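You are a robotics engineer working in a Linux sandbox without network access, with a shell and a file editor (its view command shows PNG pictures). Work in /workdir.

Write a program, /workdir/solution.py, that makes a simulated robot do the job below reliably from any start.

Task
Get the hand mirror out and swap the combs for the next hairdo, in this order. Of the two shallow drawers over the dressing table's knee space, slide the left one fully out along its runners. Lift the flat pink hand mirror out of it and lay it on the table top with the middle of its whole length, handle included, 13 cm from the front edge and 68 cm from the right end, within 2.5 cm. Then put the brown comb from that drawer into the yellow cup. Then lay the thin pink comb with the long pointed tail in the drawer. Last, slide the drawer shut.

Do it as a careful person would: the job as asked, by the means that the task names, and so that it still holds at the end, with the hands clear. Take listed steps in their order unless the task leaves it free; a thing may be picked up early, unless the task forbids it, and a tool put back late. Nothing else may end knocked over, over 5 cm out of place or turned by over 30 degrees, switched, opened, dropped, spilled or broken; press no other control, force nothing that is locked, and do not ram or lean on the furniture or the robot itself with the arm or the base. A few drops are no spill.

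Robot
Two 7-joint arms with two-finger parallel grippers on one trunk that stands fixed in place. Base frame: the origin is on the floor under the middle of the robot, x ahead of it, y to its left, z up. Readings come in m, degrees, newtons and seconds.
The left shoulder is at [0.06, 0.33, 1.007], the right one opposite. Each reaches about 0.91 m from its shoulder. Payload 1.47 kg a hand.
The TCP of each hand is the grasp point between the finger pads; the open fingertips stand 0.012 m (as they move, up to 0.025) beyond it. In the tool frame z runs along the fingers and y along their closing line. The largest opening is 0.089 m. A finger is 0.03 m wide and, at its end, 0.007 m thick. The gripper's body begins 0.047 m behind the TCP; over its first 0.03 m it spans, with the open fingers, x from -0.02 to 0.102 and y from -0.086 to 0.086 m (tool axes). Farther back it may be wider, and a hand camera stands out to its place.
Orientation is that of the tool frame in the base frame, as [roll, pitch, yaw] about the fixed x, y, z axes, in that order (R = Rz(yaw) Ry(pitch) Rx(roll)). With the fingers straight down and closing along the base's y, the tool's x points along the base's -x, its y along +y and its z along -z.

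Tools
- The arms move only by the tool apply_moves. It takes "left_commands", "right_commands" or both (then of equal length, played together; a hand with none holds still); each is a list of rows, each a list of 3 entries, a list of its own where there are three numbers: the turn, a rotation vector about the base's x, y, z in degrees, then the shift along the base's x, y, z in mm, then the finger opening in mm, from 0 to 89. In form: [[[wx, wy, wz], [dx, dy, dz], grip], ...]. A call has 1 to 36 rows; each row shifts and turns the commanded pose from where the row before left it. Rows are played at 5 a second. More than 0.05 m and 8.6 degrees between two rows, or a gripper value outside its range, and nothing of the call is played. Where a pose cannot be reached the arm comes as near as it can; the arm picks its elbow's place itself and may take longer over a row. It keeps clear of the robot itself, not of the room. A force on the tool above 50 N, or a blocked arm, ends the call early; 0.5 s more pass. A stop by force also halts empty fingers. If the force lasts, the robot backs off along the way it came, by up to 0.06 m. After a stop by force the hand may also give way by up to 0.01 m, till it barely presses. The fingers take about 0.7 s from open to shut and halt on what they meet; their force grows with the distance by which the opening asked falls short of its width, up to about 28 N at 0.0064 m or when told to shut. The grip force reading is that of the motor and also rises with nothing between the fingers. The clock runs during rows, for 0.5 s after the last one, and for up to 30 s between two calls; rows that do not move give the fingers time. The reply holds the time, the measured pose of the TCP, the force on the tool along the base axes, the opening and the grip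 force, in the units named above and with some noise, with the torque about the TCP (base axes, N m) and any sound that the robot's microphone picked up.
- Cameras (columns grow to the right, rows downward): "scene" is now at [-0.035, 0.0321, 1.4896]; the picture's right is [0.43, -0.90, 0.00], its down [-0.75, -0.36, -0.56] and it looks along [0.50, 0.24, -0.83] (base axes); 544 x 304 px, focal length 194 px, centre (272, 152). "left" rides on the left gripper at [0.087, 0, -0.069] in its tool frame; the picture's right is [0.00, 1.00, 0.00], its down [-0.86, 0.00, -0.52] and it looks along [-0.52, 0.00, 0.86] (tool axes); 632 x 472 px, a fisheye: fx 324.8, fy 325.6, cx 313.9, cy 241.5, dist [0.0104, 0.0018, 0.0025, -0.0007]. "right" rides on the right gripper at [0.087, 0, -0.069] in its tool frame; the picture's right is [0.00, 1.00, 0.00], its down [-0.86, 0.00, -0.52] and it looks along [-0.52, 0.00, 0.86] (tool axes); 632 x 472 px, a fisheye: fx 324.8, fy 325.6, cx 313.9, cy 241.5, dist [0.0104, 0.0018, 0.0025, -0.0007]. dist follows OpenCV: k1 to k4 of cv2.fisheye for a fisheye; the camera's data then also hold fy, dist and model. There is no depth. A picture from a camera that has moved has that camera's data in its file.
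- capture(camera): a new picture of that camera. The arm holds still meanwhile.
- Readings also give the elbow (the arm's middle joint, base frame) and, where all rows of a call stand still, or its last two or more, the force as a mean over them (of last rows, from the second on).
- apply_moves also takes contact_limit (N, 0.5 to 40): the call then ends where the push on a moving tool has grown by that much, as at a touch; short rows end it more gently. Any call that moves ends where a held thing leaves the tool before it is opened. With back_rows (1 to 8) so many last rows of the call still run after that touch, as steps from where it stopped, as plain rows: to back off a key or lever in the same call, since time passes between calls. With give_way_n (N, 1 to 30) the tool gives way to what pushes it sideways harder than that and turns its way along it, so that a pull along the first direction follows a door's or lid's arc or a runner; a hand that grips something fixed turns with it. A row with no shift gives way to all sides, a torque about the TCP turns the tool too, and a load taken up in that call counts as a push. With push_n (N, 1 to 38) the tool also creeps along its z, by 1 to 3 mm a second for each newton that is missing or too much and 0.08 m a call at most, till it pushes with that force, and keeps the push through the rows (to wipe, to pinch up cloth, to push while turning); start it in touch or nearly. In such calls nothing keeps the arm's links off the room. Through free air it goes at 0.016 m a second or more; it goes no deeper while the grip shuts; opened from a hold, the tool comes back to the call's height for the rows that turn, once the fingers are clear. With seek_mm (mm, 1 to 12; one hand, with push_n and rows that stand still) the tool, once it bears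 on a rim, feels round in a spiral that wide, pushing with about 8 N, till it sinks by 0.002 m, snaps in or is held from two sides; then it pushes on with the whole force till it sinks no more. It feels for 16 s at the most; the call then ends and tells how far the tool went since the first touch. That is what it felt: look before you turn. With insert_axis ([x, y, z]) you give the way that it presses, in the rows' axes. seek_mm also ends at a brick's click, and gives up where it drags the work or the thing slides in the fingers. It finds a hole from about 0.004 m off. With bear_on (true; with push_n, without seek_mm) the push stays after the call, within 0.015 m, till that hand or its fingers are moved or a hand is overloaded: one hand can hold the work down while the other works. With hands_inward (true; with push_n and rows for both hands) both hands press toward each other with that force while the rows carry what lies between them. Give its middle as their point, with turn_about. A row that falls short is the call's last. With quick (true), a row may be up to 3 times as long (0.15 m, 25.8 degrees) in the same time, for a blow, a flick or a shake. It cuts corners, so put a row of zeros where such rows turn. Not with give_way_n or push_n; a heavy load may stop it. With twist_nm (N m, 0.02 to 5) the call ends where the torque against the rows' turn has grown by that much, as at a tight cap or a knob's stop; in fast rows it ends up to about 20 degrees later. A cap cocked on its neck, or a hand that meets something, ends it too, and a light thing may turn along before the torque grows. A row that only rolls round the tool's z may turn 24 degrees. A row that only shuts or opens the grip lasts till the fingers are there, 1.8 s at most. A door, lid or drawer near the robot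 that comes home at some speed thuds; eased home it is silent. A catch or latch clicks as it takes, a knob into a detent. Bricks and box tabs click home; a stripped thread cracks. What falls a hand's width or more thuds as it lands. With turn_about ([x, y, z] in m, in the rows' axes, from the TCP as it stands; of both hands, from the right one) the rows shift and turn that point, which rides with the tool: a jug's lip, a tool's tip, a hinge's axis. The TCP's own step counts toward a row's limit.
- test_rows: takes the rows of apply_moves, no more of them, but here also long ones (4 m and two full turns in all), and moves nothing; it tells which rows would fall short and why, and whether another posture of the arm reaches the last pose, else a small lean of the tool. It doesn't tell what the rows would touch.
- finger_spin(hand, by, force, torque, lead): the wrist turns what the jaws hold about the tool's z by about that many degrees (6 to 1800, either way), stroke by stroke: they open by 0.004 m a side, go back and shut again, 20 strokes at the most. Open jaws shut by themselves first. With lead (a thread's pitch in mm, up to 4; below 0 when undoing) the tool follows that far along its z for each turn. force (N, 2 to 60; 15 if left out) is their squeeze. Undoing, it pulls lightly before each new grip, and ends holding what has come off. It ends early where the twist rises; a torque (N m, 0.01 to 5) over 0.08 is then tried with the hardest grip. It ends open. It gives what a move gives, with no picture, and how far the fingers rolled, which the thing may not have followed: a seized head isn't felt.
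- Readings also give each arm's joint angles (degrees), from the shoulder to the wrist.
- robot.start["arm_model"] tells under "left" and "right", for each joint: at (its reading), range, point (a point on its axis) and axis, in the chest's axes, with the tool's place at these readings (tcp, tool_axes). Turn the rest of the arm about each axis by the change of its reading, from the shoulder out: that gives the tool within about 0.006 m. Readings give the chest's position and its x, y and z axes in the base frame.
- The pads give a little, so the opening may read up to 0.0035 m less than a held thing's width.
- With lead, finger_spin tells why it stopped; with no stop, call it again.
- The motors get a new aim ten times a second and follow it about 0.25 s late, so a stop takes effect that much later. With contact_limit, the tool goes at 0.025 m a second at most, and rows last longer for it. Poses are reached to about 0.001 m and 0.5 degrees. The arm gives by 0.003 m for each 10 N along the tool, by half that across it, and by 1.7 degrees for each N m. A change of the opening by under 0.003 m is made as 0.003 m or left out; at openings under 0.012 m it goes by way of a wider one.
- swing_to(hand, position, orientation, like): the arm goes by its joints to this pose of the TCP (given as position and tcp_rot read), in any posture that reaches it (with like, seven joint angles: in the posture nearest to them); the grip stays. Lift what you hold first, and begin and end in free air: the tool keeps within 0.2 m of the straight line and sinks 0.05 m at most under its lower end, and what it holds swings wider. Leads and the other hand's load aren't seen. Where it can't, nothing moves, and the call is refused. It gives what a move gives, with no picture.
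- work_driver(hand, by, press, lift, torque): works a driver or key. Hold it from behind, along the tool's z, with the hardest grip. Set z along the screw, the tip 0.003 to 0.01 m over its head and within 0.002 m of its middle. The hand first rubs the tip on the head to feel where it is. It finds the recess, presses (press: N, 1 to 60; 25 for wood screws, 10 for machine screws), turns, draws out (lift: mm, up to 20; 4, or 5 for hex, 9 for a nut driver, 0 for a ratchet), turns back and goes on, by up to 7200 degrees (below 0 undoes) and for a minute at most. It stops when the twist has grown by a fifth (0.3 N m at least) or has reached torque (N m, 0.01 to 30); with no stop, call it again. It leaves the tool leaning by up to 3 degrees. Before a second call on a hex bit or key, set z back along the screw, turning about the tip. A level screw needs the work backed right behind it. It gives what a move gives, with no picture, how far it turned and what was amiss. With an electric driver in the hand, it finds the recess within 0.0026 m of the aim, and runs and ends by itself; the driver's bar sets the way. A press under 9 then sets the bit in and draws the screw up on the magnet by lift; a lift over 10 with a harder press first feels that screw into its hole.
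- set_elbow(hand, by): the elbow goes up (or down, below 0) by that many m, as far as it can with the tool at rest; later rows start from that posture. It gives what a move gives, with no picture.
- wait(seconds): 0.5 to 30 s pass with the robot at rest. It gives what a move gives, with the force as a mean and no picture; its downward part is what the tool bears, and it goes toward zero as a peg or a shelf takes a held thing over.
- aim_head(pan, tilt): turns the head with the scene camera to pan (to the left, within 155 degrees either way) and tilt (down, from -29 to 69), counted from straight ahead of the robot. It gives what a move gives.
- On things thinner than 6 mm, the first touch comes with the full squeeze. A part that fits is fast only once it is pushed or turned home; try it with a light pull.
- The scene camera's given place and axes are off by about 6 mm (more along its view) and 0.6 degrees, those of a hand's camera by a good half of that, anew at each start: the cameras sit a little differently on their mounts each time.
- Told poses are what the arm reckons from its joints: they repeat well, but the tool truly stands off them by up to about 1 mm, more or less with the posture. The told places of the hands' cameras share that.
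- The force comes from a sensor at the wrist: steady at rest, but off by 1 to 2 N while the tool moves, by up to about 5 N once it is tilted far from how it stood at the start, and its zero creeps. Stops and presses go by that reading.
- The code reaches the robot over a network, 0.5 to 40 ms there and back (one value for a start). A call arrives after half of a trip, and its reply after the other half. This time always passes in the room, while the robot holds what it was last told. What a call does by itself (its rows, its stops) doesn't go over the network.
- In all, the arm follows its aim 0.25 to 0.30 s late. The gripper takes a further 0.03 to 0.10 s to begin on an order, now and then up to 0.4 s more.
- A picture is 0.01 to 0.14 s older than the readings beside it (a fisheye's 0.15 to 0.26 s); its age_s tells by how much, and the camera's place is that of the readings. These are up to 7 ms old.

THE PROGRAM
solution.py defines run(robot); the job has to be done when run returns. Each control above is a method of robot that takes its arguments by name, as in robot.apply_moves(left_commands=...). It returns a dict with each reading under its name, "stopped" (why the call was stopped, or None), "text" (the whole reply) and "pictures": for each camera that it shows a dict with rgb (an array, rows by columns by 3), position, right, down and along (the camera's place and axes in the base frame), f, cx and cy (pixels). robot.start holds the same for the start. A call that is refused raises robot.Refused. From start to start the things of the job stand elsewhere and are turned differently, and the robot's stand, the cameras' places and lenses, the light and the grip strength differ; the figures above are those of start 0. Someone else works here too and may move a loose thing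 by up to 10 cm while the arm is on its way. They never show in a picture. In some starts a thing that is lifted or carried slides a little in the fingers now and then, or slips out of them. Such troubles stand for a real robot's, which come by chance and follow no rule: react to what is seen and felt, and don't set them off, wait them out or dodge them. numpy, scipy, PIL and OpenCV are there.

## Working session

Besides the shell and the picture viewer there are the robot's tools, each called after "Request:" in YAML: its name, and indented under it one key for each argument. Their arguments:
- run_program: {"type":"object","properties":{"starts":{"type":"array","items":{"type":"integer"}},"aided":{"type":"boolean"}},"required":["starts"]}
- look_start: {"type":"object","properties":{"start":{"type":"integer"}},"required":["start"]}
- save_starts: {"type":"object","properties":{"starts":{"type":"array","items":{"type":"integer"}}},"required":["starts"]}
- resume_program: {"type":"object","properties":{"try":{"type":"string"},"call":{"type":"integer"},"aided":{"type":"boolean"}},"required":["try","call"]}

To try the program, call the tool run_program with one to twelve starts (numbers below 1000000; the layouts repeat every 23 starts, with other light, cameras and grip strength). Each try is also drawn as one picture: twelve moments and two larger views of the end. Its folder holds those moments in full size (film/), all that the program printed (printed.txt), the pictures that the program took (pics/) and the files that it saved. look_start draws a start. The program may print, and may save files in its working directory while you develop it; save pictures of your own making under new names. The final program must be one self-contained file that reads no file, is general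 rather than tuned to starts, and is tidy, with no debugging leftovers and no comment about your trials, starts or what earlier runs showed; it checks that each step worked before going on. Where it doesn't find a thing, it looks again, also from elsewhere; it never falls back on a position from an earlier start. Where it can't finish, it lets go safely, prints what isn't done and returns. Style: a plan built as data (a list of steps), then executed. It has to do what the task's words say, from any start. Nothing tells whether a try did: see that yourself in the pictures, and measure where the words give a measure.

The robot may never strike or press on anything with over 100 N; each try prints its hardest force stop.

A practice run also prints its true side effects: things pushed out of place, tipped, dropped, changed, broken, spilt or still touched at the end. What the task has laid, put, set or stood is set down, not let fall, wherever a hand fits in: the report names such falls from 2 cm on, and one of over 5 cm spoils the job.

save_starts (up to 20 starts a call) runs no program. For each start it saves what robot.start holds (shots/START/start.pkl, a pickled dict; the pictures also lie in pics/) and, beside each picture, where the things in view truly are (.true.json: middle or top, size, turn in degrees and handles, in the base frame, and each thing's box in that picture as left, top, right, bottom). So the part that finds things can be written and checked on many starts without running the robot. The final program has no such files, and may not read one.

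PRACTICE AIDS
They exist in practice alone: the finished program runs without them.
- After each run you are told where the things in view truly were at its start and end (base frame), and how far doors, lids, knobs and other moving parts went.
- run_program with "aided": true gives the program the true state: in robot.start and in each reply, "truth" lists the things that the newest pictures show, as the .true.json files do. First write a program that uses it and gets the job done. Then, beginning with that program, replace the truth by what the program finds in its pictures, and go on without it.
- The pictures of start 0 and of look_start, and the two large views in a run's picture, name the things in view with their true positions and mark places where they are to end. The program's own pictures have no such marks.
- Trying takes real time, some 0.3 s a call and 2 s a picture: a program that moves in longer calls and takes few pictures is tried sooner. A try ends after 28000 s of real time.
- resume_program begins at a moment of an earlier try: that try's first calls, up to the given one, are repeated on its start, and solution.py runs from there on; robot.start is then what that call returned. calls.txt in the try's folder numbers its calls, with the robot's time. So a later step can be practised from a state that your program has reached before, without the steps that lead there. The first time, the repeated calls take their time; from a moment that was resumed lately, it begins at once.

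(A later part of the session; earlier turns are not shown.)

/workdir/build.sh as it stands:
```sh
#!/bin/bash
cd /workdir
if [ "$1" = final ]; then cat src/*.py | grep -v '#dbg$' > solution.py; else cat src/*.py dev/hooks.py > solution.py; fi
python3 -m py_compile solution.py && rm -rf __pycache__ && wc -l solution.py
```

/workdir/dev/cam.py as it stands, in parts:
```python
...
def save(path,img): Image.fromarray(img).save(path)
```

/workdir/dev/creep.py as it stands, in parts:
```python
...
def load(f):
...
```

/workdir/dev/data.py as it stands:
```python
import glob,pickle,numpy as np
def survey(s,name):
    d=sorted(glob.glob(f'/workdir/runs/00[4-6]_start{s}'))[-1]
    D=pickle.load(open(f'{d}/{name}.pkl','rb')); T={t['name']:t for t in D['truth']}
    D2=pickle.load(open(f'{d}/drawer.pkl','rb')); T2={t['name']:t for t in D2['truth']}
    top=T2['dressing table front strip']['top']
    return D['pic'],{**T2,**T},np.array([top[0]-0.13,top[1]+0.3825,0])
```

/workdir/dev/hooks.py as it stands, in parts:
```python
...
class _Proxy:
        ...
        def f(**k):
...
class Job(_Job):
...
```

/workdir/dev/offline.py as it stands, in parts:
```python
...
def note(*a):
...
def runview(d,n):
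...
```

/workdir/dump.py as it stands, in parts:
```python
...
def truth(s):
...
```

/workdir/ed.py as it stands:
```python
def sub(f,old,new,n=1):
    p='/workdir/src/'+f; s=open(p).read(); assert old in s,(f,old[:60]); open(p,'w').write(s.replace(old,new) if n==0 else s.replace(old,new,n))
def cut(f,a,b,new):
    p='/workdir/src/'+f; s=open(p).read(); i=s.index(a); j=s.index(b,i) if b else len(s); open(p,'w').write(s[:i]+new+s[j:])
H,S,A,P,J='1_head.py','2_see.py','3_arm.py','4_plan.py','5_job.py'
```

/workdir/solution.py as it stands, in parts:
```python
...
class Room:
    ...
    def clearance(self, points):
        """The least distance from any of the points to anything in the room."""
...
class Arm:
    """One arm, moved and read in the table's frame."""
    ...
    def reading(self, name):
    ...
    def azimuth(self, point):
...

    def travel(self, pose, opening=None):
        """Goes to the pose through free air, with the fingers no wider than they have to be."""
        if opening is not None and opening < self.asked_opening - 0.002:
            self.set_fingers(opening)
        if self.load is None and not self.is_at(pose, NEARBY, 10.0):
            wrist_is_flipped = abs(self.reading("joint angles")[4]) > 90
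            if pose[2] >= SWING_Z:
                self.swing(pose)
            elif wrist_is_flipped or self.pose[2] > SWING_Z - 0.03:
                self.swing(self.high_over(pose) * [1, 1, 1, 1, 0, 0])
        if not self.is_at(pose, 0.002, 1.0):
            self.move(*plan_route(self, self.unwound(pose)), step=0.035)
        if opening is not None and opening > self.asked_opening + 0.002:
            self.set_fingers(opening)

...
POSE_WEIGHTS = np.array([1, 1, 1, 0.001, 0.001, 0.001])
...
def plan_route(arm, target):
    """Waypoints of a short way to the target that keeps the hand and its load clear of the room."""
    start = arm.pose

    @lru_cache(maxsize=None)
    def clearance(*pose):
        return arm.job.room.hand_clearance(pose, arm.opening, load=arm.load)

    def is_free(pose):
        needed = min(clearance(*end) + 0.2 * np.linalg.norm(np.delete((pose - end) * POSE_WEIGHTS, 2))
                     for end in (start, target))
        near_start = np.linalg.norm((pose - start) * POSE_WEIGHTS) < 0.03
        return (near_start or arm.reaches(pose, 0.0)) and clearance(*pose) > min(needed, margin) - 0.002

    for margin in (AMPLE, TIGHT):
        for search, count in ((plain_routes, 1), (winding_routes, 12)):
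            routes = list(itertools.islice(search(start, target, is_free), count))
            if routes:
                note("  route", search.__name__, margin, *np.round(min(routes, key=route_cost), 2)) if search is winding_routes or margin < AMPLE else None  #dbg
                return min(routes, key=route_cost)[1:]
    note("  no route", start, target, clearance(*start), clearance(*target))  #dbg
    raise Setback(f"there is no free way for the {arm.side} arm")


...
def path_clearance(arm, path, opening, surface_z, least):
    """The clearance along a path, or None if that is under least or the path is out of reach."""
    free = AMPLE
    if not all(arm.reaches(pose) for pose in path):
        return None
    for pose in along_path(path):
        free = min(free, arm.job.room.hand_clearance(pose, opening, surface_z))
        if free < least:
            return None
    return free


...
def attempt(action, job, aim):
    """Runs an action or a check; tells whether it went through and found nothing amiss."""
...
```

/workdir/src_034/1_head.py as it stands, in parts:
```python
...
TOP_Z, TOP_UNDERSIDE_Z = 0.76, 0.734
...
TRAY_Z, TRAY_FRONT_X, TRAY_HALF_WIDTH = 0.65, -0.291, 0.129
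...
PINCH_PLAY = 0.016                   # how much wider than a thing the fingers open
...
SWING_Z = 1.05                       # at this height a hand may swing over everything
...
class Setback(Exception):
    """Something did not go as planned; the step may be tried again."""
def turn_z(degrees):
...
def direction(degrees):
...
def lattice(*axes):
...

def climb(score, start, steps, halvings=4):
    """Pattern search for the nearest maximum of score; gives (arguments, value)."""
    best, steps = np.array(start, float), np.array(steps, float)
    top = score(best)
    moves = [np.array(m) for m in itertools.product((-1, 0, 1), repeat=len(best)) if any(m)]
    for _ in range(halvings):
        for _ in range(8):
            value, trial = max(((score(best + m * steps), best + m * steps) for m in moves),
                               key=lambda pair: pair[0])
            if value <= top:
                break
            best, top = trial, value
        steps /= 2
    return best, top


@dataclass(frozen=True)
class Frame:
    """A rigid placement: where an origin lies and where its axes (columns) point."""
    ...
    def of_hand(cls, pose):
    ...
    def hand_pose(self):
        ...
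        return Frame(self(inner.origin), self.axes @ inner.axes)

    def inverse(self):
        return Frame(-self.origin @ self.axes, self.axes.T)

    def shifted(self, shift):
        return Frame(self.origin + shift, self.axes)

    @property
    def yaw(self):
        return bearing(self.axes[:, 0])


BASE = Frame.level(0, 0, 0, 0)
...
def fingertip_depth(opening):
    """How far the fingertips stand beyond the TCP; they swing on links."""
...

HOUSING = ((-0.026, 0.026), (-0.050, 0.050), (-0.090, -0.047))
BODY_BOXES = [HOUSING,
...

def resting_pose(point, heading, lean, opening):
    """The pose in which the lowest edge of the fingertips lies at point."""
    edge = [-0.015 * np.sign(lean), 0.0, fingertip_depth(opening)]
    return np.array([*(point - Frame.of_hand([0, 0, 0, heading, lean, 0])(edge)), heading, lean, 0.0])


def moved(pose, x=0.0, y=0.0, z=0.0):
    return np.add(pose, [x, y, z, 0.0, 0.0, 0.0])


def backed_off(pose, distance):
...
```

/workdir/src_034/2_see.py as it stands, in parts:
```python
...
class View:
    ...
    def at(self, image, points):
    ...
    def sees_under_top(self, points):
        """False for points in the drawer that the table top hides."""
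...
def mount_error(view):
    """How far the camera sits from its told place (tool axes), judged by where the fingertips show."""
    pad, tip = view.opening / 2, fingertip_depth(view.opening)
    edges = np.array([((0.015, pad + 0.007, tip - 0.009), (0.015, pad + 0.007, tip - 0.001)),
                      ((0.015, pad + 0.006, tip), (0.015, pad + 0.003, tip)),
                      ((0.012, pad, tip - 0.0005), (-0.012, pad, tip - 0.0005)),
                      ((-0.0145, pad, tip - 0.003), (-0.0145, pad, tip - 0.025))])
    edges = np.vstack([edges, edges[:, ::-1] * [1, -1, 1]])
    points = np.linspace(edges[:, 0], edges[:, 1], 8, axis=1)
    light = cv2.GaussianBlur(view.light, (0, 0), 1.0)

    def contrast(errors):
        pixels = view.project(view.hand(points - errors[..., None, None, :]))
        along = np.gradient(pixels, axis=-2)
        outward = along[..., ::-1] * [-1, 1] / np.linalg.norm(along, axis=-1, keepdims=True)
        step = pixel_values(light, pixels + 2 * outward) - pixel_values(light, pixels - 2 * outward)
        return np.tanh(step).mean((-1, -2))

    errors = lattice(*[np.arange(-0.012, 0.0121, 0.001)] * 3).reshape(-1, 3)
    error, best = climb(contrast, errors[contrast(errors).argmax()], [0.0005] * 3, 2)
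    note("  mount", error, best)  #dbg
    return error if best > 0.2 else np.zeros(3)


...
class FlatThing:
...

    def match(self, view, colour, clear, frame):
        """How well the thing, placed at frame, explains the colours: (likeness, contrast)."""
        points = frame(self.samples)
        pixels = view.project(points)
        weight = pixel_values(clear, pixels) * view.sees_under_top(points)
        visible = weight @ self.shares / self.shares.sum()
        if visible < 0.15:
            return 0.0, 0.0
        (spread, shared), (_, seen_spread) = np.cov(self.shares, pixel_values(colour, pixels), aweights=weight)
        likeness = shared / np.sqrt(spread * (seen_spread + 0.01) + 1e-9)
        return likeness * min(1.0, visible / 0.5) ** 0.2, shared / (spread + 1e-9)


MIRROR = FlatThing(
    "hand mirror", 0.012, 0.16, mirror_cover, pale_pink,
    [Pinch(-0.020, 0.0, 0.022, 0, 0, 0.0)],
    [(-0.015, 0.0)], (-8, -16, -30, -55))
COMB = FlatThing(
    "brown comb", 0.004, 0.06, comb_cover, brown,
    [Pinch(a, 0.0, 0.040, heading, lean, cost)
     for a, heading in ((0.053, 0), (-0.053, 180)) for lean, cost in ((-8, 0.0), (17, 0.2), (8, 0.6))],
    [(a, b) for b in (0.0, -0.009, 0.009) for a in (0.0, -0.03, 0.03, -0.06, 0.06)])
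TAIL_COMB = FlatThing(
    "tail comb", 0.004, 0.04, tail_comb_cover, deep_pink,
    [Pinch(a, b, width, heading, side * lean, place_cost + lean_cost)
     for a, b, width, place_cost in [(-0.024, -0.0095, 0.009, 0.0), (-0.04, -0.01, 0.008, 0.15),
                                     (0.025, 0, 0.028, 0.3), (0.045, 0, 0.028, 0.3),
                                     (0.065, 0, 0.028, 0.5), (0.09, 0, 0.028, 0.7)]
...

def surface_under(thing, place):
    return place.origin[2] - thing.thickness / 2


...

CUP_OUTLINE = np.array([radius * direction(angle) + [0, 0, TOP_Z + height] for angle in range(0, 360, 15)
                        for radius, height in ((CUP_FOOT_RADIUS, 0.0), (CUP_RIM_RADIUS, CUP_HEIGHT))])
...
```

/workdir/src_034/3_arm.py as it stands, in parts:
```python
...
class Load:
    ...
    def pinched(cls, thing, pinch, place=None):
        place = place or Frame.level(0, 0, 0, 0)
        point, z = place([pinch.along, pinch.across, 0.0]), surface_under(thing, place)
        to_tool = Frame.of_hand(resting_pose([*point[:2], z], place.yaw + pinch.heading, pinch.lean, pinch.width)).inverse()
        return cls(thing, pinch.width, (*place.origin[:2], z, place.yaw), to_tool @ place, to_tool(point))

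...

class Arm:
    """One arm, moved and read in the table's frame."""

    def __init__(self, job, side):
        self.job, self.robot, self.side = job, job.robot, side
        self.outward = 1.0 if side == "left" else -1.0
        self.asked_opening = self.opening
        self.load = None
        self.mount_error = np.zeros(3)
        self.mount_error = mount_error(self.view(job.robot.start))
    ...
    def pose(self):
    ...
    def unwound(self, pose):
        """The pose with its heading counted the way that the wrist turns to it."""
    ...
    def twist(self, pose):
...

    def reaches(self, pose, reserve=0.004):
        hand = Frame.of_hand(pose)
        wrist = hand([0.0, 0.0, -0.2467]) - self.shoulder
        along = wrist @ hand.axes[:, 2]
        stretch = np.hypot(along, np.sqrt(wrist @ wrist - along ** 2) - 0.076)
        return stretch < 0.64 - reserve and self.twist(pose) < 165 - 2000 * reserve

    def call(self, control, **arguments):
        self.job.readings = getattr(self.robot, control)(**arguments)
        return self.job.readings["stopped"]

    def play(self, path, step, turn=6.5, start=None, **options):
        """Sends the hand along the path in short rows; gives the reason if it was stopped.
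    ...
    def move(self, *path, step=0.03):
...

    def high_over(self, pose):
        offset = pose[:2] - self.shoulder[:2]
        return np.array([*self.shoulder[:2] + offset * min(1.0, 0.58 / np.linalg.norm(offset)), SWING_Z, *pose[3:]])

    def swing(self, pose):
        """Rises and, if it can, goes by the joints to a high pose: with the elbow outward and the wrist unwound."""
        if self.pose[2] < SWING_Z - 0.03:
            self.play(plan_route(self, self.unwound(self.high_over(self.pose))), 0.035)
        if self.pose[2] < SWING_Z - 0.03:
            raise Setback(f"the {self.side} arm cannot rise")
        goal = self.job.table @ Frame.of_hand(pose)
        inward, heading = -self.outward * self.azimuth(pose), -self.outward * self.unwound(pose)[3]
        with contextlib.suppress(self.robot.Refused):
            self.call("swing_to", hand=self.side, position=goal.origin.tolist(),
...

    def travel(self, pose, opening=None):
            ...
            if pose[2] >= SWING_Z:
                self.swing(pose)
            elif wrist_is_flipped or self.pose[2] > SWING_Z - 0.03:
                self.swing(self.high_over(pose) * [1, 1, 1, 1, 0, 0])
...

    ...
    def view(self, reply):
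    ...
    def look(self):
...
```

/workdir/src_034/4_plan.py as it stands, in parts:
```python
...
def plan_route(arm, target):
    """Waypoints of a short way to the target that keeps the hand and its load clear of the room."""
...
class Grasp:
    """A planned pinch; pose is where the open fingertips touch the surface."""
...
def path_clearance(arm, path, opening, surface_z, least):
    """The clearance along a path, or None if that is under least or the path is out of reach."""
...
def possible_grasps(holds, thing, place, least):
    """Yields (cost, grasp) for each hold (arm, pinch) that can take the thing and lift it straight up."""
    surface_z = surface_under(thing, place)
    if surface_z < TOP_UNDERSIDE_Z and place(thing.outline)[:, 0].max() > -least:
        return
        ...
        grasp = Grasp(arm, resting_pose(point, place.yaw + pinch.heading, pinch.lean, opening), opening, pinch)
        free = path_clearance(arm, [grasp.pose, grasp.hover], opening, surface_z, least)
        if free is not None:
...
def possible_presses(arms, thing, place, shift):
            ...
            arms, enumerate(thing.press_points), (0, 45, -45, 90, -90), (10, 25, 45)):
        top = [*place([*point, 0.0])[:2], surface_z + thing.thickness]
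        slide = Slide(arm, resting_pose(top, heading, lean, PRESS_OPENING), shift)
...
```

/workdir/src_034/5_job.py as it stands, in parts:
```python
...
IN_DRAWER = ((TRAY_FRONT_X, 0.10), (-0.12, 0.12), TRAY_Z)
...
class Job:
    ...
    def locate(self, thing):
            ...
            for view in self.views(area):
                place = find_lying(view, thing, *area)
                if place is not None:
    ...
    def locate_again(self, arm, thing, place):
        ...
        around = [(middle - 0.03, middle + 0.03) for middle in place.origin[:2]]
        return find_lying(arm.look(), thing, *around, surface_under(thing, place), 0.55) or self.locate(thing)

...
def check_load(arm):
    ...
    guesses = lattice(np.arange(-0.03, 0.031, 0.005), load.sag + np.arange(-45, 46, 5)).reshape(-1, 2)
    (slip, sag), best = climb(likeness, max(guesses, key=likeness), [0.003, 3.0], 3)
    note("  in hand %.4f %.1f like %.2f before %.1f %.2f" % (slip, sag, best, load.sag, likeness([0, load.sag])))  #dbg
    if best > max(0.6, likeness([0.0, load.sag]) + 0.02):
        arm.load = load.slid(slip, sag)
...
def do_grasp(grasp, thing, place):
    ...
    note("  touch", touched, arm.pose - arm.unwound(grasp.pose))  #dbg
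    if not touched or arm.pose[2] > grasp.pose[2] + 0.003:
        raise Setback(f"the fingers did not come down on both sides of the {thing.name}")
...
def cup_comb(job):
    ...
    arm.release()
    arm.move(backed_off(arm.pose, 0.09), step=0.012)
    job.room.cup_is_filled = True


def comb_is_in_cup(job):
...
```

```bash
cd /workdir && cat dev/offline.py; ls runs/035_start71/*.pkl | head -20 | tr '\n' ' '; python3 - <<'EOF'
import pickle, numpy as np
from PIL import Image
import glob
fs=sorted(glob.glob('/workdir/runs/035_start71/v*.pkl'))
ims=[np.asarray(pickle.load(open(f,'rb'))['pic']['rgb'],np.uint8) for f in fs if int(f[-7:-4]) in (61,64,67,68)][:3]
Image.fromarray(np.hstack(ims)).resize((1422,354)).save('/workdir/dev/m71.png')
EOF
```

```text
import sys,glob,time,pickle; sys.path[:0]=['/workdir/dev','/workdir']
for f in sorted(glob.glob('/workdir/src/*.py')): exec(compile(open(f).read(),f,'exec'))
def note(*a):
    if VERBOSE: print(*a)
VERBOSE=False
from data import survey
from dump import truth
from cam import save, loadpic
np.set_printoptions(suppress=True,linewidth=200,precision=3)
BASE=Frame.level(0,0,0,0)
def hand_of(rep,h): return Frame(np.array(rep[h+'_position']),Rotation.from_euler('xyz',rep[h+'_tcp_rot'],degrees=True).as_matrix())
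def camframe(p): return Frame(np.array(p['position']),np.array([p['right'],p['down'],p['along']]).T)
def start(s): return pickle.load(open(f'/workdir/shots/{s}/start.pkl','rb'))
def sview(s,name):
    p,T,e=survey(s,name); h='left' if name=='table' else 'right'; st=start(s)
    hand=camframe(p)@(camframe(st['pictures'][h]).inverse()@hand_of(st,h))
    return View(p,Frame.level(e[0],e[1],0,0),hand,0.03 if name=='handle' else 0.089),T,e
import re,os
_ME={}
def runview(d,n):
    d=sorted(glob.glob(f'/workdir/runs/*{d}'))[-1] if not os.path.isdir(d) else d
    D=pickle.load(open(f'{d}/v{n:03d}.pkl','rb')); r=D['readings']; p=D['pic']
    h=min(('left','right'),key=lambda h:np.linalg.norm(np.subtract(r[h+'_position'],p['position'])))
    if 'mount' in D: m=D['mount']
    else:
        s=int(d.split('start')[-1]); st=start(s)
        if (s,h) not in _ME: _ME[s,h]=mount_error(View(st['pictures'][h],BASE,hand_of(st,h),st[h+'_opening']))
        m=_ME[s,h]
    table=Frame(*D['table']); v=View(p,table,hand_of(r,h),r[h+'_opening'],m); v.rgb=p['rgb']; v.side=h
    v.truth={k:(table.inverse()(t['centre']),t.get('yaw'),t.get('tilt')) for k,t in D['truth'].items() if 'centre' in t}
    L=D['load']; v.load=L and Load({t.name:t for t in (MIRROR,COMB,TAIL_COMB)}[L[0]],0.04,None,Frame(L[1],L[2]),L[3],L[4])
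    return v
runs/035_start71/v004.pkl runs/035_start71/v036.pkl runs/035_start71/v041.pkl runs/035_start71/v043.pkl runs/035_start71/v057.pkl runs/035_start71/v061.pkl runs/035_start71/v064.pkl runs/035_start71/v067.pkl runs/035_start71/v071.pkl runs/035_start71/v073.pkl runs/035_start71/v076.pkl runs/035_start71/v079.pkl runs/035_start71/v081.pkl runs/035_start71/v084.pkl runs/035_start71/v089.pkl runs/035_start71/v091.pkl runs/035_start71/v093.pkl runs/035_start71/v096.pkl runs/035_start71/v099.pkl runs/035_start71/v101.pkl 
```

View /workdir/dev/m71.png

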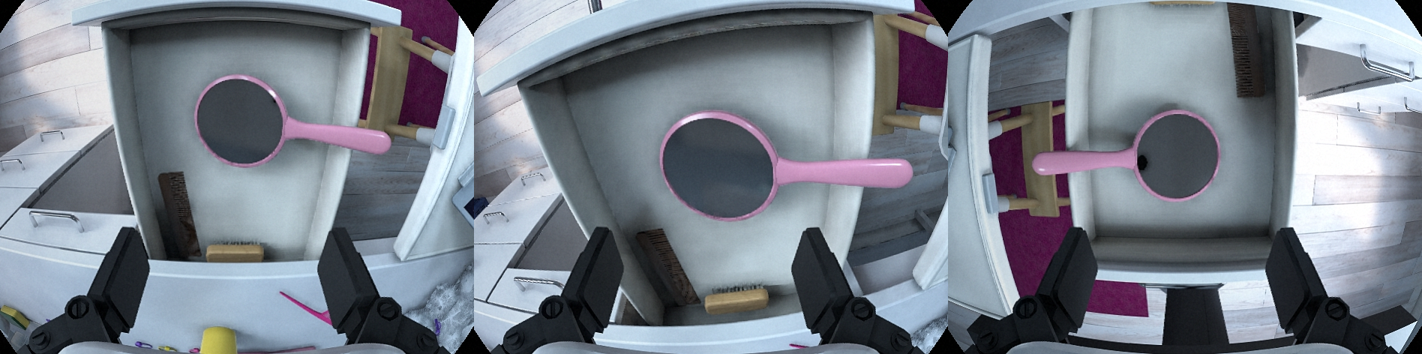

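```bash
cd /workdir && cat > e_tmp.py <<'EOF'
from ed import *
sub(S, '''    def match(self, view, colour, clear, frame):''', '''    def resting(self, x, y, surface_z, yaw, pitch=0.0, flipped=False):
        """Its frame when it lies on a surface, or leans with only its lower end on it."""
        level = Frame.level(x, y, surface_z + self.thickness / 2, yaw, flipped)
        axes = Rotation.from_rotvec(pitch * direction(yaw + 90), degrees=True).as_matrix() @ level.axes
        return Frame(level.origin - [0, 0, (self.outline @ axes[2]).min()], axes)

    def match(self, view, colour, clear, frame):''')
cut(S, "def surface_under", "CUP_OUTLINE =", '''def surface_under(place):
    return TOP_Z if place.origin[2] > TOP_Z else TRAY_Z


def leans(place):
    return abs(place.axes[2, 0]) > 0.01


def likely_places(view, thing, colour, clear, area):
    """The three places and turns (x, y, yaw) in the area that look most like the thing lying flat."""
    cell, half = 0.003, 44
    *ranges, surface_z = area
    ground = lattice(*(np.arange(low - half * cell, high + half * cell, cell) for low, high in ranges),
                     [surface_z + thing.thickness / 2])[:, :, 0]
    weight = view.at(clear, ground) * view.sees_under_top(ground)
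    seen = view.at(colour, ground)
    guesses = []
    for yaw in range(0, 360, 6):
        cells = tuple(np.round(thing.samples @ turn_z(yaw).T / cell)[:, :2].astype(int).clip(-half, half).T + half)

        def total(image, values):
            stamp = np.zeros((2 * half + 1,) * 2, np.float32)
            np.add.at(stamp, cells, values / len(thing.shares))
            return cv2.matchTemplate(image.astype(np.float32), stamp, cv2.TM_CCORR)

        ones = np.ones_like(thing.shares)
        visible = total(weight, ones).clip(1e-3)
        share, shown = total(weight, thing.shares) / visible, total(weight * seen, ones) / visible
        shared = total(weight * seen, thing.shares) / visible - share * shown
        spread = (total(weight * seen ** 2, ones) / visible - shown ** 2).clip(0)
        score = shared / np.sqrt(spread + 0.01) * np.minimum(1.0, visible / 0.5)
        row, column = np.unravel_index(score.argmax(), score.shape)
        guesses.append((score.max(), [*ground[row + half, column + half, :2], yaw]))
    peaks = [g for i, g in enumerate(guesses) if g[0] >= max(guesses[i - 1][0], guesses[(i + 1) % len(guesses)][0])]
    return [place for _, place in sorted(peaks, reverse=True)[:3]]


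def find_lying(view, thing, area, least_likeness=0.65):
    """The frame of a thing that lies or leans in the area (x range, y range, surface z), or None."""
    colour, clear, surface_z = thing.colour(view), view.clear * (view.yellow < 0.2), area[2]

    def fit(place, flipped, pitch=None):
        def frame_of(x, y, *turns):
            frame = thing.resting(x, y, surface_z, *turns, flipped=flipped)
            sight = view.eye - [x, y, surface_z]
            return frame.shifted(sight * [1, 1, 0] * (frame.origin[2] - surface_z) / sight[2])

        guess = place if pitch is None else [*place, pitch]
        found, likeness = climb(lambda trial: thing.match(view, colour, clear, frame_of(*trial))[0],
                                guess, [0.003, 0.003, 2.4, 3.0][:len(guess)], 3)
        return likeness, frame_of(*found)

    guesses = list(itertools.product(likely_places(view, thing, colour, clear, area), (False, True)))
    likeness, frame = best(fit(*guess) for guess in guesses)
    if surface_z == TRAY_Z and likeness < 0.75:
        leaning = best(fit(*guess, pitch) for guess in guesses for pitch in (-20, 20))
        note("  leaning %.2f flat %.2f" % (leaning[0], likeness), leaning[1].origin, leaning[1].axes[:, 0])  #dbg
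        if leaning[0] > likeness + 0.1:
            likeness, frame = leaning
    contrast = thing.match(view, colour, clear, frame)[1]
    note("  find", thing.name, frame.origin, round(frame.yaw, 1), "likeness %.2f contrast %.2f" % (likeness, contrast))  #dbg
    return frame if likeness > least_likeness and contrast > 0.4 else None


''')
cut(H, "def climb", "@dataclass(frozen=True)\nclass Frame", '''def best(rated):
    """Of several pairs (rating, thing), the one that is rated highest."""
    return max(rated, key=lambda pair: pair[0])


def climb(score, start, steps, halvings=4):
    """Pattern search for the nearest maximum of score; gives (arguments, value)."""
    here, steps = np.array(start, float), np.array(steps, float)
    top = score(here)
    moves = [np.array(m) for m in itertools.product((-1, 0, 1), repeat=len(here)) if 0 < np.abs(m).sum() <= 3]
    for _ in range(halvings):
        for _ in range(8):
            value, trial = best((score(here + m * steps), here + m * steps) for m in moves)
            if value <= top:
                break
            here, top = trial, value
        steps /= 2
    return here, top


''')
EOF
python3 e_tmp.py && cat > dev/t11.py <<'EOF'
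exec(open('/workdir/dev/offline.py').read())
VERBOSE=True
for n in (61,64,67,73,76,79,81):
    v=runview('035_start71',n)
    if v.side!='right': continue
    t=time.time(); f=find_lying(v,MIRROR,IN_DRAWER); print(n,v.hand.hand_pose(),v.truth['hand mirror'],round(time.time()-t,1))
print(len(MIRROR.samples),len(COMB.samples),len(TAIL_COMB.samples))
EOF
python3 dev/t11.py
```

```text
  leaning 0.92 flat 0.54 [-0.169  0.06   0.693] [ 0.01  -0.948 -0.317]
  find hand mirror [-0.169  0.06   0.693] -89.4 likeness 0.92 contrast 0.89
61 [  -0.168   -0.001    0.88  -180.      -0.1     -0.   ] (array([-0.169,  0.062,  0.691]), -90.0, 18) 5.5
  leaning 0.88 flat 0.53 [-0.17   0.06   0.693] [ 0.02  -0.948 -0.317]
  find hand mirror [-0.17   0.06   0.693] -88.8 likeness 0.88 contrast 0.85
64 [ -0.19   0.     0.8  169.9    0.     0.1 ] (array([-0.169,  0.062,  0.691]), -90.0, 18) 4.3
  leaning 0.93 flat 0.63 [-0.168  0.061  0.693] [-0.    -0.948 -0.317]
  find hand mirror [-0.168  0.061  0.693] -90.0 likeness 0.93 contrast 0.90
67 [-0.2   -0.     0.88  -0.118 19.9   -0.096] (array([-0.169,  0.062,  0.691]), -90.0, 18) 4.9
  leaning 0.86 flat 0.67 [-0.166  0.06   0.695] [-0.01  -0.944 -0.33 ]
  find hand mirror [-0.166  0.06   0.695] -90.6 likeness 0.86 contrast 0.79
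73 [-0.02  -0.45   1.05  -0.099 29.83  22.231] (array([-0.169,  0.062,  0.691]), -90.0, 18) 5.2
  leaning 0.86 flat 0.66 [-0.166  0.061  0.695] [-0.01  -0.944 -0.33 ]
  find hand mirror [-0.166  0.061  0.695] -90.6 likeness 0.86 contrast 0.76
81 [-0.02  -0.45   1.05  -0.099 29.83  22.231] (array([-0.169,  0.062,  0.691]), -90.0, 18) 5.3
4512 4699 3370
```

```bash
cd /workdir && sed -i 's/surface_z == TRAY_Z and likeness < 0.75/surface_z == TRAY_Z and likeness < 0.8/' src/2_see.py && cat > dev/t12.py <<'EOF'
exec(open('/workdir/dev/offline.py').read())
from multiprocessing import Pool
cv2.setNumThreads(1)
jobs=[]
for d in sorted(glob.glob('/workdir/runs/028*')+glob.glob('/workdir/runs/03[045]_*')):
    L=open(d+'/log.txt').read().split('\n')
    for a,b in zip(L,L[1:]):
        m=re.match(r'  find (\w+ \w+) .* 0\.65[26] *\].*likeness ([\d.]+)',b)
        if m and 'capture' in a and float(m[2])<0.8 and 'start71' not in d: jobs.append((d,int(a.split()[0]),m[1]))
def do(j):
    global note
    out=[]
    note=lambda *a: out.append(a[0])
    v=runview(j[0],j[1]); th={t.name:t for t in (MIRROR,COMB,TAIL_COMB)}[j[2]]
    f=find_lying(v,th,IN_DRAWER,0.0); T=v.truth.get({'brown comb':'comb','tail comb':'pink tail comb'}.get(j[2],j[2]))
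    return (j[0][-11:],j[1],j[2],out[0],None if f is None or T is None else (1000*(f.origin-T[0])).round(), f is not None and leans(f))
print(len(jobs))
with Pool(2) as p:
    for r in p.map(do,jobs): print(*r)
EOF
OMP_NUM_THREADS=1 python3 dev/t12.py | cut -c1-100 | head -70
```

```text
10
030_start10 188 brown comb   leaning 0.77 flat 0.77 [1. 1. 0.] False
030_start10 256 brown comb   leaning 0.77 flat 0.77 [1. 1. 0.] False
030_start10 323 brown comb   leaning 0.78 flat 0.78 [1. 1. 0.] False
030_start10 403 brown comb   leaning 0.75 flat 0.75 [1. 2. 0.] False
030_start10 471 brown comb   leaning 0.74 flat 0.74 [0. 0. 0.] False
030_start19 68 brown comb   leaning 0.79 flat 0.79 [-1.  1.  0.] False
030_start20 44 hand mirror   leaning 0.88 flat 0.79 [-2. -2.  0.] False
034_start20 42 hand mirror   leaning 0.88 flat 0.80 [-2. -2.  0.] False
034_start65 72 brown comb   leaning 0.79 flat 0.79 [ 0. -1.  0.] False
034_start65 89 brown comb   leaning 0.79 flat 0.79 [ 0. -1.  0.] False
```

```bash
cd /workdir && cat > e_tmp.py <<'EOF'
from ed import *
cut(H, "def resting_pose", "def moved", '''def resting_pose(point, heading, lean, opening, slope=0.0):
    """The pose in which the lowest edge of the fingertips lies at point, on ground that rises ahead by slope."""
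    edge, turns = [-0.015 * np.sign(lean), 0.0, fingertip_depth(opening)], [heading, lean + slope, 0.0]
    return np.array([*(point - Frame.of_hand([0, 0, 0, *turns])(edge)), *turns])


''')
sub(S, "return abs(place.axes[2, 0]) > 0.01", "return abs(place.axes[2, 0]) > 0.12")
sub(S, "if leaning[0] > likeness + 0.1:", "if leaning[0] > likeness + 0.1 and leans(leaning[1]):")
sub(S, "error, best = climb(contrast", "error, strength = climb(contrast")
sub(S, 'note("  mount", error, best)', 'note("  mount", error, strength)')
sub(S, "return error if best > 0.2", "return error if strength > 0.2")
sub(S, '''    def match(self, view, colour, clear, frame):''', '''    def pinching_pose(self, pinch, place, opening):
        """The hand's pose when its fingertips stand on both sides of the thing, level with its underside."""
        underside = place([pinch.along, pinch.across, 0.0]) - [0, 0, self.thickness / 2]
        slope = np.degrees(np.arcsin(place.axes[2] @ direction(pinch.heading)))
        return resting_pose(underside, place.yaw + pinch.heading, pinch.lean, opening, slope)

    def match(self, view, colour, clear, frame):''')
cut(A, "        point, z = place([pinch.along", "    @property\n    def grip", '''        to_tool = Frame.of_hand(thing.pinching_pose(pinch, place, pinch.width)).inverse()
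        return cls(thing, pinch.width, (*place.origin[:2], surface_under(place), place.yaw),
                   to_tool @ place, to_tool(place([pinch.along, pinch.across, 0.0])))

''')
cut(A, "    def reaches", "    def call", '''    def reaches(self, pose, reserve=0.004):
        """Whether the arm gets there with its elbow up."""
        hand = Frame.of_hand(pose)
        wrist = hand([0.0, 0.0, -WRIST_BEHIND]) - self.shoulder
        along, distance = wrist @ hand.axes[:, 2], np.linalg.norm(wrist)
        bent_up = np.sign(hand.axes[2, 2] - wrist[2] / distance)
        stretch = np.hypot(along, np.sqrt(distance ** 2 - along ** 2) + bent_up * WRIST_OFFSET)
        return stretch < ARM_LENGTH - reserve and self.twist(pose) < 165 - 2000 * reserve

''')
sub(A, "class Arm:\n", "class Arm:\n")
sub(H, "HOUSING = (", "ARM_LENGTH = 0.64                             # from the shoulder to the wrist's centre, nearly stretched\nWRIST_BEHIND, WRIST_OFFSET = 0.2467, 0.076    # how far that centre lies behind the TCP, and off the tool's axis\nHOUSING = (")
cut(A, "    def swing(self, pose):", "        goal = self.job.table @", '''    def rise(self):
        """Brings the hand up to where it may swing; if the arm is cramped, lifts the elbow and tries again."""
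        for _ in range(3):
            self.play(plan_route(self, self.unwound(self.high_over(self.pose))), 0.035)
            if self.is_high:
                return
            self.call("set_elbow", hand=self.side, by=0.3)
        raise Setback(f"the {self.side} arm cannot rise")

    def swing(self, pose):
        """Rises and, if it can, goes by the joints to a high pose: with the elbow outward and the wrist unwound."""
        if not self.is_high:
            self.rise()
''')
sub(A, "    def high_over(self, pose):", '''    @property
    def is_high(self):
        return self.pose[2] > SWING_Z - 0.03

    def high_over(self, pose):''')
sub(A, "elif wrist_is_flipped or self.pose[2] > SWING_Z - 0.03:", "elif wrist_is_flipped or self.is_high:")
cut(P, "    surface_z = surface_under(thing, place)\n    if surface_z <", "        free = path_clearance(arm, [grasp.pose", '''    surface_z = surface_under(place)
    if surface_z == TRAY_Z and place(thing.outline)[:, 0].max() > -least:
        return
    for arm, pinch in holds:
        opening = pinch.width + PINCH_PLAY
        grasp = Grasp(arm, thing.pinching_pose(pinch, place, opening), opening, pinch)
''')
sub(P, "surface_z = surface_under(thing, place)", "surface_z = surface_under(place)")
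sub(P, "top = [*place([*point, 0.0])[:2], surface_z + thing.thickness]", "top = place([*point, 0.0]) + [0, 0, thing.thickness / 2]")
sub(J, "find_lying(view, thing, *area)", "find_lying(view, thing, area)")
sub(J, "find_lying(arm.look(), thing, *around, surface_under(thing, place), 0.55)", "find_lying(arm.look(), thing, (*around, surface_under(place)), 0.55)")
sub(J, "    if not touched or arm.pose[2] > grasp.pose[2] + 0.003:", "    if not (touched or leans(place)) or arm.pose[2] > grasp.pose[2] + thing.thickness / 2 + 0.001:")
sub(J, "(slip, sag), best = climb(", "(slip, sag), found = climb(")
sub(J, "% (slip, sag, best, load.sag", "% (slip, sag, found, load.sag")
sub(J, "if best > max(0.6", "if found > max(0.6")
sub(J, '''    arm.move(backed_off(arm.pose, 0.09), step=0.012)
    job.room.cup_is_filled = True
''', '''    job.room.cup_is_filled = True
    arm.move(backed_off(arm.pose, 0.09), step=0.012)
''')
EOF
python3 e_tmp.py && ./build.sh && cat dev/t2.py
```

```text
1494 solution.py
exec(open('/workdir/dev/offline.py').read())
class R: pass
def setup(s):
    r=R(); r.start=start(s); job=Job(r)
    p,T,e=survey(s,'drawer'); p,T1,e=survey(s,'table'); T={**T1,**T}
    job.table=Frame.level(e[0],e[1],0,0); job.room.drawer_out=.32; job.room.cup=(np.array(T['plastic cup']['centre'])-e)[:2]
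    return job,T,e
def holds_of(job,thing):
    arms=[job.right] if thing is MIRROR else [job.left,job.right] if thing is TAIL_COMB else [job.right,job.left]
    serves={MIRROR:can_lay(MIRROR_SPOTS),TAIL_COMB:can_lay(DRAWER_SPOTS),COMB:lambda a,l:plan_dip(a,l) is not None}[thing]
    return [(a,p) for a in arms for p in thing.pinches if serves(a,Load.pinched(thing,p))]
if __name__=='__main__':
  for s in [int(a) for a in sys.argv[1:]] or range(23):
    job,T,e=setup(s); out=[]; t0=time.time()
    for thing,n in ((MIRROR,'hand mirror'),(COMB,'comb'),(TAIL_COMB,'pink tail comb')):
        v,_,_=sview(s,'table' if thing is TAIL_COMB else 'drawer')
        c=np.array(T[n]['centre'])-e
        place=find_lying(v,thing,(c[0]-.02,c[0]+.02),(c[1]-.02,c[1]+.02),TOP_Z if thing is TAIL_COMB else TRAY_Z); place=Frame(c,place.axes)
        job.room.cup_is_filled=thing is TAIL_COMB; holds=holds_of(job,thing)
        g=cheapest(possible_grasps(holds,thing,place,.011)); txt=f'({len(holds)}) '
        for _ in range(3):
            if g: break
            sl=plan_slide(job,holds,thing,place)
            if sl: txt+=f'slide {sl.arm.side[0]} {sl.pose[3:5]} {sl.shift[:2]} '; place=place.shifted(.92*sl.shift); g=cheapest(possible_grasps(holds,thing,place,.011))
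            else: break
        txt+=f'{g.arm.side[0]} a{g.pinch.along} h{g.pinch.heading} l{g.pinch.lean}' if g else f'NONE {c[:2]} {place.yaw:.0f}'
        if g and thing is not COMB: txt+=' lay %s'%np.round(cheapest(possible_layings(g.arm,Load.pinched(thing,g.pinch),MIRROR_SPOTS if thing is MIRROR else DRAWER_SPOTS))[1][3:5])
        out.append(txt)
    print(s,re.sub(' +',' ',' | '.join(out)),'%.0fs'%(time.time()-t0))
```

```bash
cd /workdir; sed -i 's/place=find_lying(v,thing,(c\[0\]-.02,c\[0\]+.02),(c\[1\]-.02,c\[1\]+.02),TOP_Z if thing is TAIL_COMB else TRAY_Z)/place=find_lying(v,thing,((c[0]-.02,c[0]+.02),(c[1]-.02,c[1]+.02),TOP_Z if thing is TAIL_COMB else TRAY_Z),.5)/; s/DRAWER_SPOTS))\[1\]\[3:5\]/DRAWER_SPOTS))[-1][3:5]/' dev/t2.py && (OMP_NUM_THREADS=1 python3 dev/t2.py $(seq 0 11) > /tmp/a.txt 2>&1 & OMP_NUM_THREADS=1 python3 dev/t2.py $(seq 12 22) > /tmp/b.txt 2>&1; wait); cat /tmp/a.txt /tmp/b.txt | sed -E 's/slide ([lr]) \[[^]]*\] \[[^]]*\]/S\1/g' | cut -c1-170
```

```text
0 (1) Sr r a-0.02 h0 l0 lay [30. 16.] | (12) Sr r a-0.053 h180 l17 | (120) Sl l a0.09 h0 l16 lay [-120. 16.] 5s
1 (1) Sr r a-0.02 h0 l0 lay [30. 8.] | (10) Sr r a0.053 h0 l-8 | (136) l a-0.024 h0 l-16 lay [-90. -16.] 5s
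2 (1) r a-0.02 h0 l0 lay [30. 16.] | (12) Sr Sr r a-0.053 h180 l-8 | (136) l a-0.024 h0 l16 lay [-90. 16.] 12s
3 (1) Sr r a-0.02 h0 l0 lay [30. 8.] | (12) Sr r a-0.053 h180 l17 | (136) l a-0.024 h0 l16 lay [-90. 16.] 4s
4 (1) Sr r a-0.02 h0 l0 lay [30. 16.] | (12) r a-0.053 h180 l17 | (128) l a-0.024 h0 l-16 lay [-120. -16.] 4s
5 (1) r a-0.02 h0 l0 lay [30. 16.] | (12) Sr r a0.053 h0 l17 | (122) Sl l a-0.024 h0 l16 lay [-90. 16.] 5s
6 (1) Sr r a-0.02 h0 l0 lay [30. 8.] | (12) Sr r a0.053 h0 l17 | (136) l a-0.024 h180 l16 lay [-90. 16.] 4s
7 (1) r a-0.02 h0 l0 lay [30. 16.] | (12) Sr r a0.053 h0 l17 | (124) Sl l a-0.024 h180 l-16 lay [120. -16.] 9s
8 (1) Sr r a-0.02 h0 l0 lay [30. 16.] | (12) r a0.053 h0 l17 | (135) l a-0.024 h180 l16 lay [-90. 16.] 4s
9 (1) r a-0.02 h0 l0 lay [30. 16.] | (12) Sr r a-0.053 h180 l17 | (124) Sl l a-0.024 h0 l16 lay [-60. 16.] 5s
10 (1) Sr r a-0.02 h0 l0 lay [30. 16.] | (12) Sr r a0.053 h0 l17 | (133) l a-0.024 h0 l16 lay [-90. 16.] 9s
11 (1) r a-0.02 h0 l0 lay [30. 16.] | (8) Sr l a0.053 h0 l17 | (135) l a0.025 h180 l16 lay [-90. 16.] 5s
12 (1) r a-0.02 h0 l0 lay [30. 16.] | (12) Sr r a-0.053 h180 l17 | (124) Sl l a0.045 h0 l16 lay [-60. 16.] 5s
13 (1) r a-0.02 h0 l0 lay [30. 8.] | (12) r a-0.053 h180 l-8 | (136) l a-0.04 h0 l24 lay [-60. 24.] 4s
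14 (1) r a-0.02 h0 l0 lay [30. 16.] | (12) Sr r a-0.053 h180 l17 | (124) l a-0.024 h0 l16 lay [-90. 16.] 4s
15 (1) r a-0.02 h0 l0 lay [30. 16.] | (12) Sr r a-0.053 h180 l17 | (129) l a-0.024 h180 l16 lay [-90. 16.] 5s
16 (1) r a-0.02 h0 l0 lay [30. 8.] | (12) Sr r a-0.053 h180 l17 | (132) l a-0.024 h0 l16 lay [-90. 16.] 5s
17 (1) r a-0.02 h0 l0 lay [30. 16.] | (8) Sr l a0.053 h0 l17 | (135) l a-0.024 h0 l16 lay [-90. 16.] 4s
18 (1) Sr r a-0.02 h0 l0 lay [30. 16.] | (10) Sr r a-0.053 h180 l-8 | (134) Sl Sl l a0.045 h0 l16 lay [-90. 16.] 7s
19 (1) r a-0.02 h0 l0 lay [30. 16.] | (10) Sr r a0.053 h0 l-8 | (135) l a-0.024 h0 l24 lay [-90. 24.] 10s
20 (1) Sr r a-0.02 h0 l0 lay [30. 8.] | (12) r a0.053 h0 l17 | (136) l a-0.024 h180 l24 lay [-90. 24.] 4s
21 (1) r a-0.02 h0 l0 lay [30. 8.] | (12) Sr r a-0.053 h180 l17 | (126) l a0.09 h0 l8 lay [-90. 8.] 4s
22 (1) r a-0.02 h0 l0 lay [30. 8.] | (12) Sr r a-0.053 h180 l17 | (124) l a-0.024 h0 l16 lay [-90. 16.] 5s
```

```bash
cd /workdir && grep "table by touch" runs/035_start80/log.txt | tail -1 && cat > dev/exp_stuck.py <<'EOF'

def _run(robot):
    global mount_error
    mount_error = lambda v: np.zeros(3); view = Arm.view; Arm.view = lambda s, r: None
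    job = Job(robot); Arm.view = view
    job.table = Frame.level(0.649, 0.081, 0, 0.0); job.room.drawer_out = 0.32; job.room.cup = np.array([0.183, 0.043]); job.room.cup_is_filled = True
    print(attempt(let_go, job, "let go"), job.right.pose, job.right.reading("joint angles"))
EOF
cat src/*.py dev/hooks.py dev/exp_stuck.py > solution.py && python3 -m py_compile solution.py && sed -n 104,108p runs/035_start80/calls.txt | cut -c1-120
```

```text
  table by touch [0.6488 0.0814 0.    ] -0.2
104 191.2 s capture
105 192.2 s apply_moves
106 193.6 s apply_moves
107 194.6 s wait
108 195.3 s apply_moves
```

Request:
resume_program:
  try: "035_start80"
  call: 106
  aided: true

```text
start 80: the program ran to its end; ended at 199 s after 5 calls; force stops 0; side effects: none; picture: runs/036_start80/film.png
truly, at the start (base frame, m): left shallow drawer middle [0.814, 0.082, 0.665], slid to 0.0 (shut 0.0, open 0.32); dressing table front strip top [0.78, -0.3, 0.76], turned -90.0 degrees; plastic cup middle [0.832, 0.124, 0.81], turned -33.0 degrees; pink tail comb middle [0.763, 0.222, 0.762], turned -178.0 degrees; grey tablet middle [0.505, 0.425, 0.856], turned -40.0 degrees; grey tablet stand middle [0.502, 0.421, 0.813], turned -40.0 degrees; tray release button middle [0.447, 0.322, 0.74], slid to -0.0 (shut 0.0, open 0.006)
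truly, at the end (base frame, m): left shallow drawer middle [0.494, 0.082, 0.665], slid to 0.32 (shut 0.0, open 0.32); hand mirror middle [0.778, -0.199, 0.766], turned -30.0 degrees; dressing table front strip top [0.78, -0.3, 0.76], turned -90.0 degrees; comb middle [0.85, 0.127, 0.846], turned -170.0 degrees; plastic cup middle [0.832, 0.124, 0.81], turned -33.0 degrees; pink tail comb middle [0.763, 0.222, 0.762], turned -178.0 degrees; left shallow drawer tray top [0.552, 0.082, 0.65], turned -90.0 degrees; hairbrush middle [0.951, 0.145, 0.78], turned -82.0 degrees; grey tablet middle [0.505, 0.425, 0.856], turned -40.0 degrees; pink elastic middle [0.941, 0.003, 0.763]; yellow hair bobble middle [0.93, -0.065, 0.764], turned -105.0 degrees; yellow elastic middle [0.946, -0.069, 0.763]; grey tablet stand middle [0.502, 0.421, 0.813], turned -40.0 degrees; pink claw clip middle [1.037, 0.006, 0.783], turned -70.0 degrees; spray trigger middle [1.097, 0.111, 0.901], turned to -0.0 degrees (shut 0.0, open 18.0); purple hair bobble middle [0.925, -0.13, 0.764], turned -70.0 degrees
truly, parts that move: left shallow drawer slides from 0 (shut) to 320 (open) mm: 0 at the start, 0 to 320 on the way, 320 at the end; tray release button slides from 0 (shut) to 6 (open) mm: -0 at the start, -0 to -0 on the way, -0 at the end; high chair tray slides from 0 (shut) to 70 (open) mm: 0 at the start, 0 to 0 on the way, 0 at the end; right little drawer slides from 0 (shut) to 52 (open) mm: 0 at the start, 0 to 0 on the way, 0 at the end; right shallow drawer slides from 0 (shut) to 320 (open) mm: 0 at the start, 0 to 0 on the way, 0 at the end; spray trigger turns from 0 (shut) to 18 (open) degrees: -0 at the start, -0 to -0 on the way, -0 at the end; clip box lid turns from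 0 (shut) to 105 (open) degrees: -0 at the start, -0 to -0 on the way, -0 at the end; pink claw clip jaw turns from 0 (shut) to 58 (open) degrees: -0 at the start, -0 to -0 on the way, -0 at the end
Trying to let go: there is no free way for the right arm.
False [  0.1364   0.03     0.9071  15.3629 101.8988  -0.2623] [63.3, 118.2, -126.0, 63.4, -43.4, -2.6, 175.9]
```

```bash
cd /workdir && cat > e_tmp.py <<'EOF'
from ed import *
sub(A, '''    def reaches(self, pose, reserve=0.004):
        """Whether the arm gets there with its elbow up."""''', '''    def overreach(self, pose):
        """About how far the pose lies beyond what the arm reaches with its elbow up; below zero within it."""''')
sub(A, "return stretch < ARM_LENGTH - reserve and self.twist(pose) < 165 - 2000 * reserve", "return max(stretch - ARM_LENGTH, (self.twist(pose) - 165) / 2000)")
sub(P, '''        near_start = np.linalg.norm((pose - start) * POSE_WEIGHTS) < 0.03
        return (near_start or arm.reaches(pose, 0.0)) and clearance(*pose) > min(needed, margin) - 0.002''', '''        return arm.overreach(pose) < farthest + 0.001 and clearance(*pose) > min(needed, margin) - 0.002''')
sub(P, '''    start = arm.pose

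''', '''    start = arm.pose
    farthest = max(0.0, arm.overreach(start), arm.overreach(target))

''')
sub(P, "    if not all(arm.reaches(pose) for pose in path):", "    if max(map(arm.overreach, path)) > -0.004:")
EOF
python3 e_tmp.py && grep -n "reaches(" src/*.py; cat src/*.py dev/hooks.py dev/exp_stuck.py > solution.py && python3 -m py_compile solution.py && echo ok
```

```text
ok
```

Request:
resume_program:
  try: "035_start80"
  call: 106
  aided: true

```text
start 80: the program ran to its end; ended at 202 s after 9 calls; force stops 0; side effects: none; picture: runs/037_start80/film.png
truly, at the start (base frame, m): left shallow drawer middle [0.814, 0.082, 0.665], slid to 0.0 (shut 0.0, open 0.32); dressing table front strip top [0.78, -0.3, 0.76], turned -90.0 degrees; plastic cup middle [0.832, 0.124, 0.81], turned -33.0 degrees; pink tail comb middle [0.763, 0.222, 0.762], turned -178.0 degrees; grey tablet middle [0.505, 0.425, 0.856], turned -40.0 degrees; grey tablet stand middle [0.502, 0.421, 0.813], turned -40.0 degrees; tray release button middle [0.447, 0.322, 0.74], slid to -0.0 (shut 0.0, open 0.006)
truly, at the end (base frame, m): left shallow drawer middle [0.494, 0.082, 0.665], slid to 0.32 (shut 0.0, open 0.32); hand mirror middle [0.778, -0.199, 0.766], turned -30.0 degrees; dressing table front strip top [0.78, -0.3, 0.76], turned -90.0 degrees; comb middle [0.85, 0.127, 0.846], turned -170.0 degrees; plastic cup middle [0.832, 0.124, 0.81], turned -33.0 degrees; pink tail comb middle [0.763, 0.222, 0.762], turned -178.0 degrees; left shallow drawer tray top [0.552, 0.082, 0.65], turned -90.0 degrees; tablet power button middle [0.56, 0.423, 0.951], slid to -0.0 (shut 0.0, open 0.001); hairbrush middle [0.951, 0.145, 0.78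], turned -82.0 degrees; grey tablet middle [0.505, 0.425, 0.856], turned -40.0 degrees; pink elastic middle [0.941, 0.003, 0.763]; yellow hair bobble middle [0.93, -0.065, 0.764], turned -105.0 degrees; grey tablet stand middle [0.502, 0.421, 0.813], turned -40.0 degrees; yellow elastic middle [0.946, -0.069, 0.763]; pink claw clip middle [1.037, 0.006, 0.783], turned -70.0 degrees; purple hair bobble middle [0.925, -0.13, 0.764], turned -70.0 degrees
truly, parts that move: left shallow drawer slides from 0 (shut) to 320 (open) mm: 0 at the start, 0 to 320 on the way, 320 at the end; tray release button slides from 0 (shut) to 6 (open) mm: -0 at the start, -0 to -0 on the way, -0 at the end; tablet power button slides from 0 (shut) to 1 (open) mm: -0 at the start, -0 to -0 on the way, -0 at the end
Trying to let go: the right arm cannot rise.
False [  0.1267   0.0314   0.9071  13.7313 101.7936   0.5938] [66.6, 118.1, -122.6, 66.4, -43.8, -2.5, 174.1]
```

```bash
cd /workdir && ./L 037_start80 "." 200 | sed -E 's/ F \[[^]]*\]//' | cut -c1-150 | head -20
```

```text
/workdir/runs/037_start80
2 l t196.1 [-0.0202 0.3581 1.0499] [-0. 30. -22.] o 0.0889 0.1 q [-63, 6, 45, 109, 35, 50, -38] ez 1.29 
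3 r t196.8 [0.1371 0.0314 0.9069] [15. 102. -0.] o 0.0559 0.0 q [63, 118, -126, 63, -43, -2, 176] ez 0.90 
4 r t198.0 [0.1343 0.0312 0.9063] [15. 102. -0.] o 0.0559 0.0 q [64, 118, -124, 64, -44, -2, 175] ez 0.90 
5 set_e r t198.8 [0.1345 0.0309 0.9066] [15. 102. -0.] o 0.0559 0.0 q [64, 118, -124, 64, -44, -2, 175] ez 0.90 
6 r t199.8 [0.1308 0.0314 0.9068] [15. 102. -0.] o 0.0559 0.1 q [65, 118, -124, 65, -44, -3, 175] ez 0.89 
7 set_e r t200.6 [0.1309 0.0314 0.907 ] [15. 102. -0.] o 0.0559 0.2 q [65, 118, -124, 65, -44, -3, 175] ez 0.89 
8 r t201.6 [0.1269 0.0309 0.9071] [14. 102. 1.] o 0.0559 0.0 q [67, 118, -123, 66, -44, -2, 174] ez 0.89 
9 set_e r t202.4 [0.1267 0.0314 0.9071] [14. 102. 1.] o 0.0559 0.0 q [67, 118, -123, 66, -44, -2, 174] ez 0.89 
SETBACK let go the right arm cannot rise
cpu 0.09648688899999996
```

```bash
cd /workdir && cat > e_tmp.py <<'EOF'
from ed import *
cut(A, "    def rise(self):", "    def travel(", '''    def go_by_joints(self, pose):
        """Goes to the pose with the elbow outward and the wrist unwound, if the robot finds a way."""
        goal = self.job.table @ Frame.of_hand(pose)
        inward, heading = -self.outward * self.azimuth(pose), -self.outward * self.unwound(pose)[3]
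        with contextlib.suppress(self.robot.Refused):
            self.call("swing_to", hand=self.side, position=goal.origin.tolist(),
                      orientation=Rotation.from_matrix(goal.axes).as_euler("xyz", degrees=True).tolist(),
                      like=[float(inward - 25), 10, 25, 100, 0, 60, float(np.clip(inward - heading, -170, 170))])

    def swing(self, pose):
        """Rises and swings over to a high pose. An arm that is cramped by its joints' limits rises by the joints."""
        above = self.unwound(self.high_over(self.pose))
        if not self.is_high:
            stopped = self.play(plan_route(self, above), 0.035)
            if not stopped and not self.is_high and self.pose[2] > TOP_Z + 0.12:
                self.go_by_joints(above)
        if not self.is_high:
            raise Setback(f"the {self.side} arm cannot rise")
        self.go_by_joints(pose)

''')
EOF
python3 e_tmp.py && cat src/*.py dev/hooks.py dev/exp_stuck.py > solution.py && python3 -m py_compile solution.py && echo ok
```

```text
ok
```

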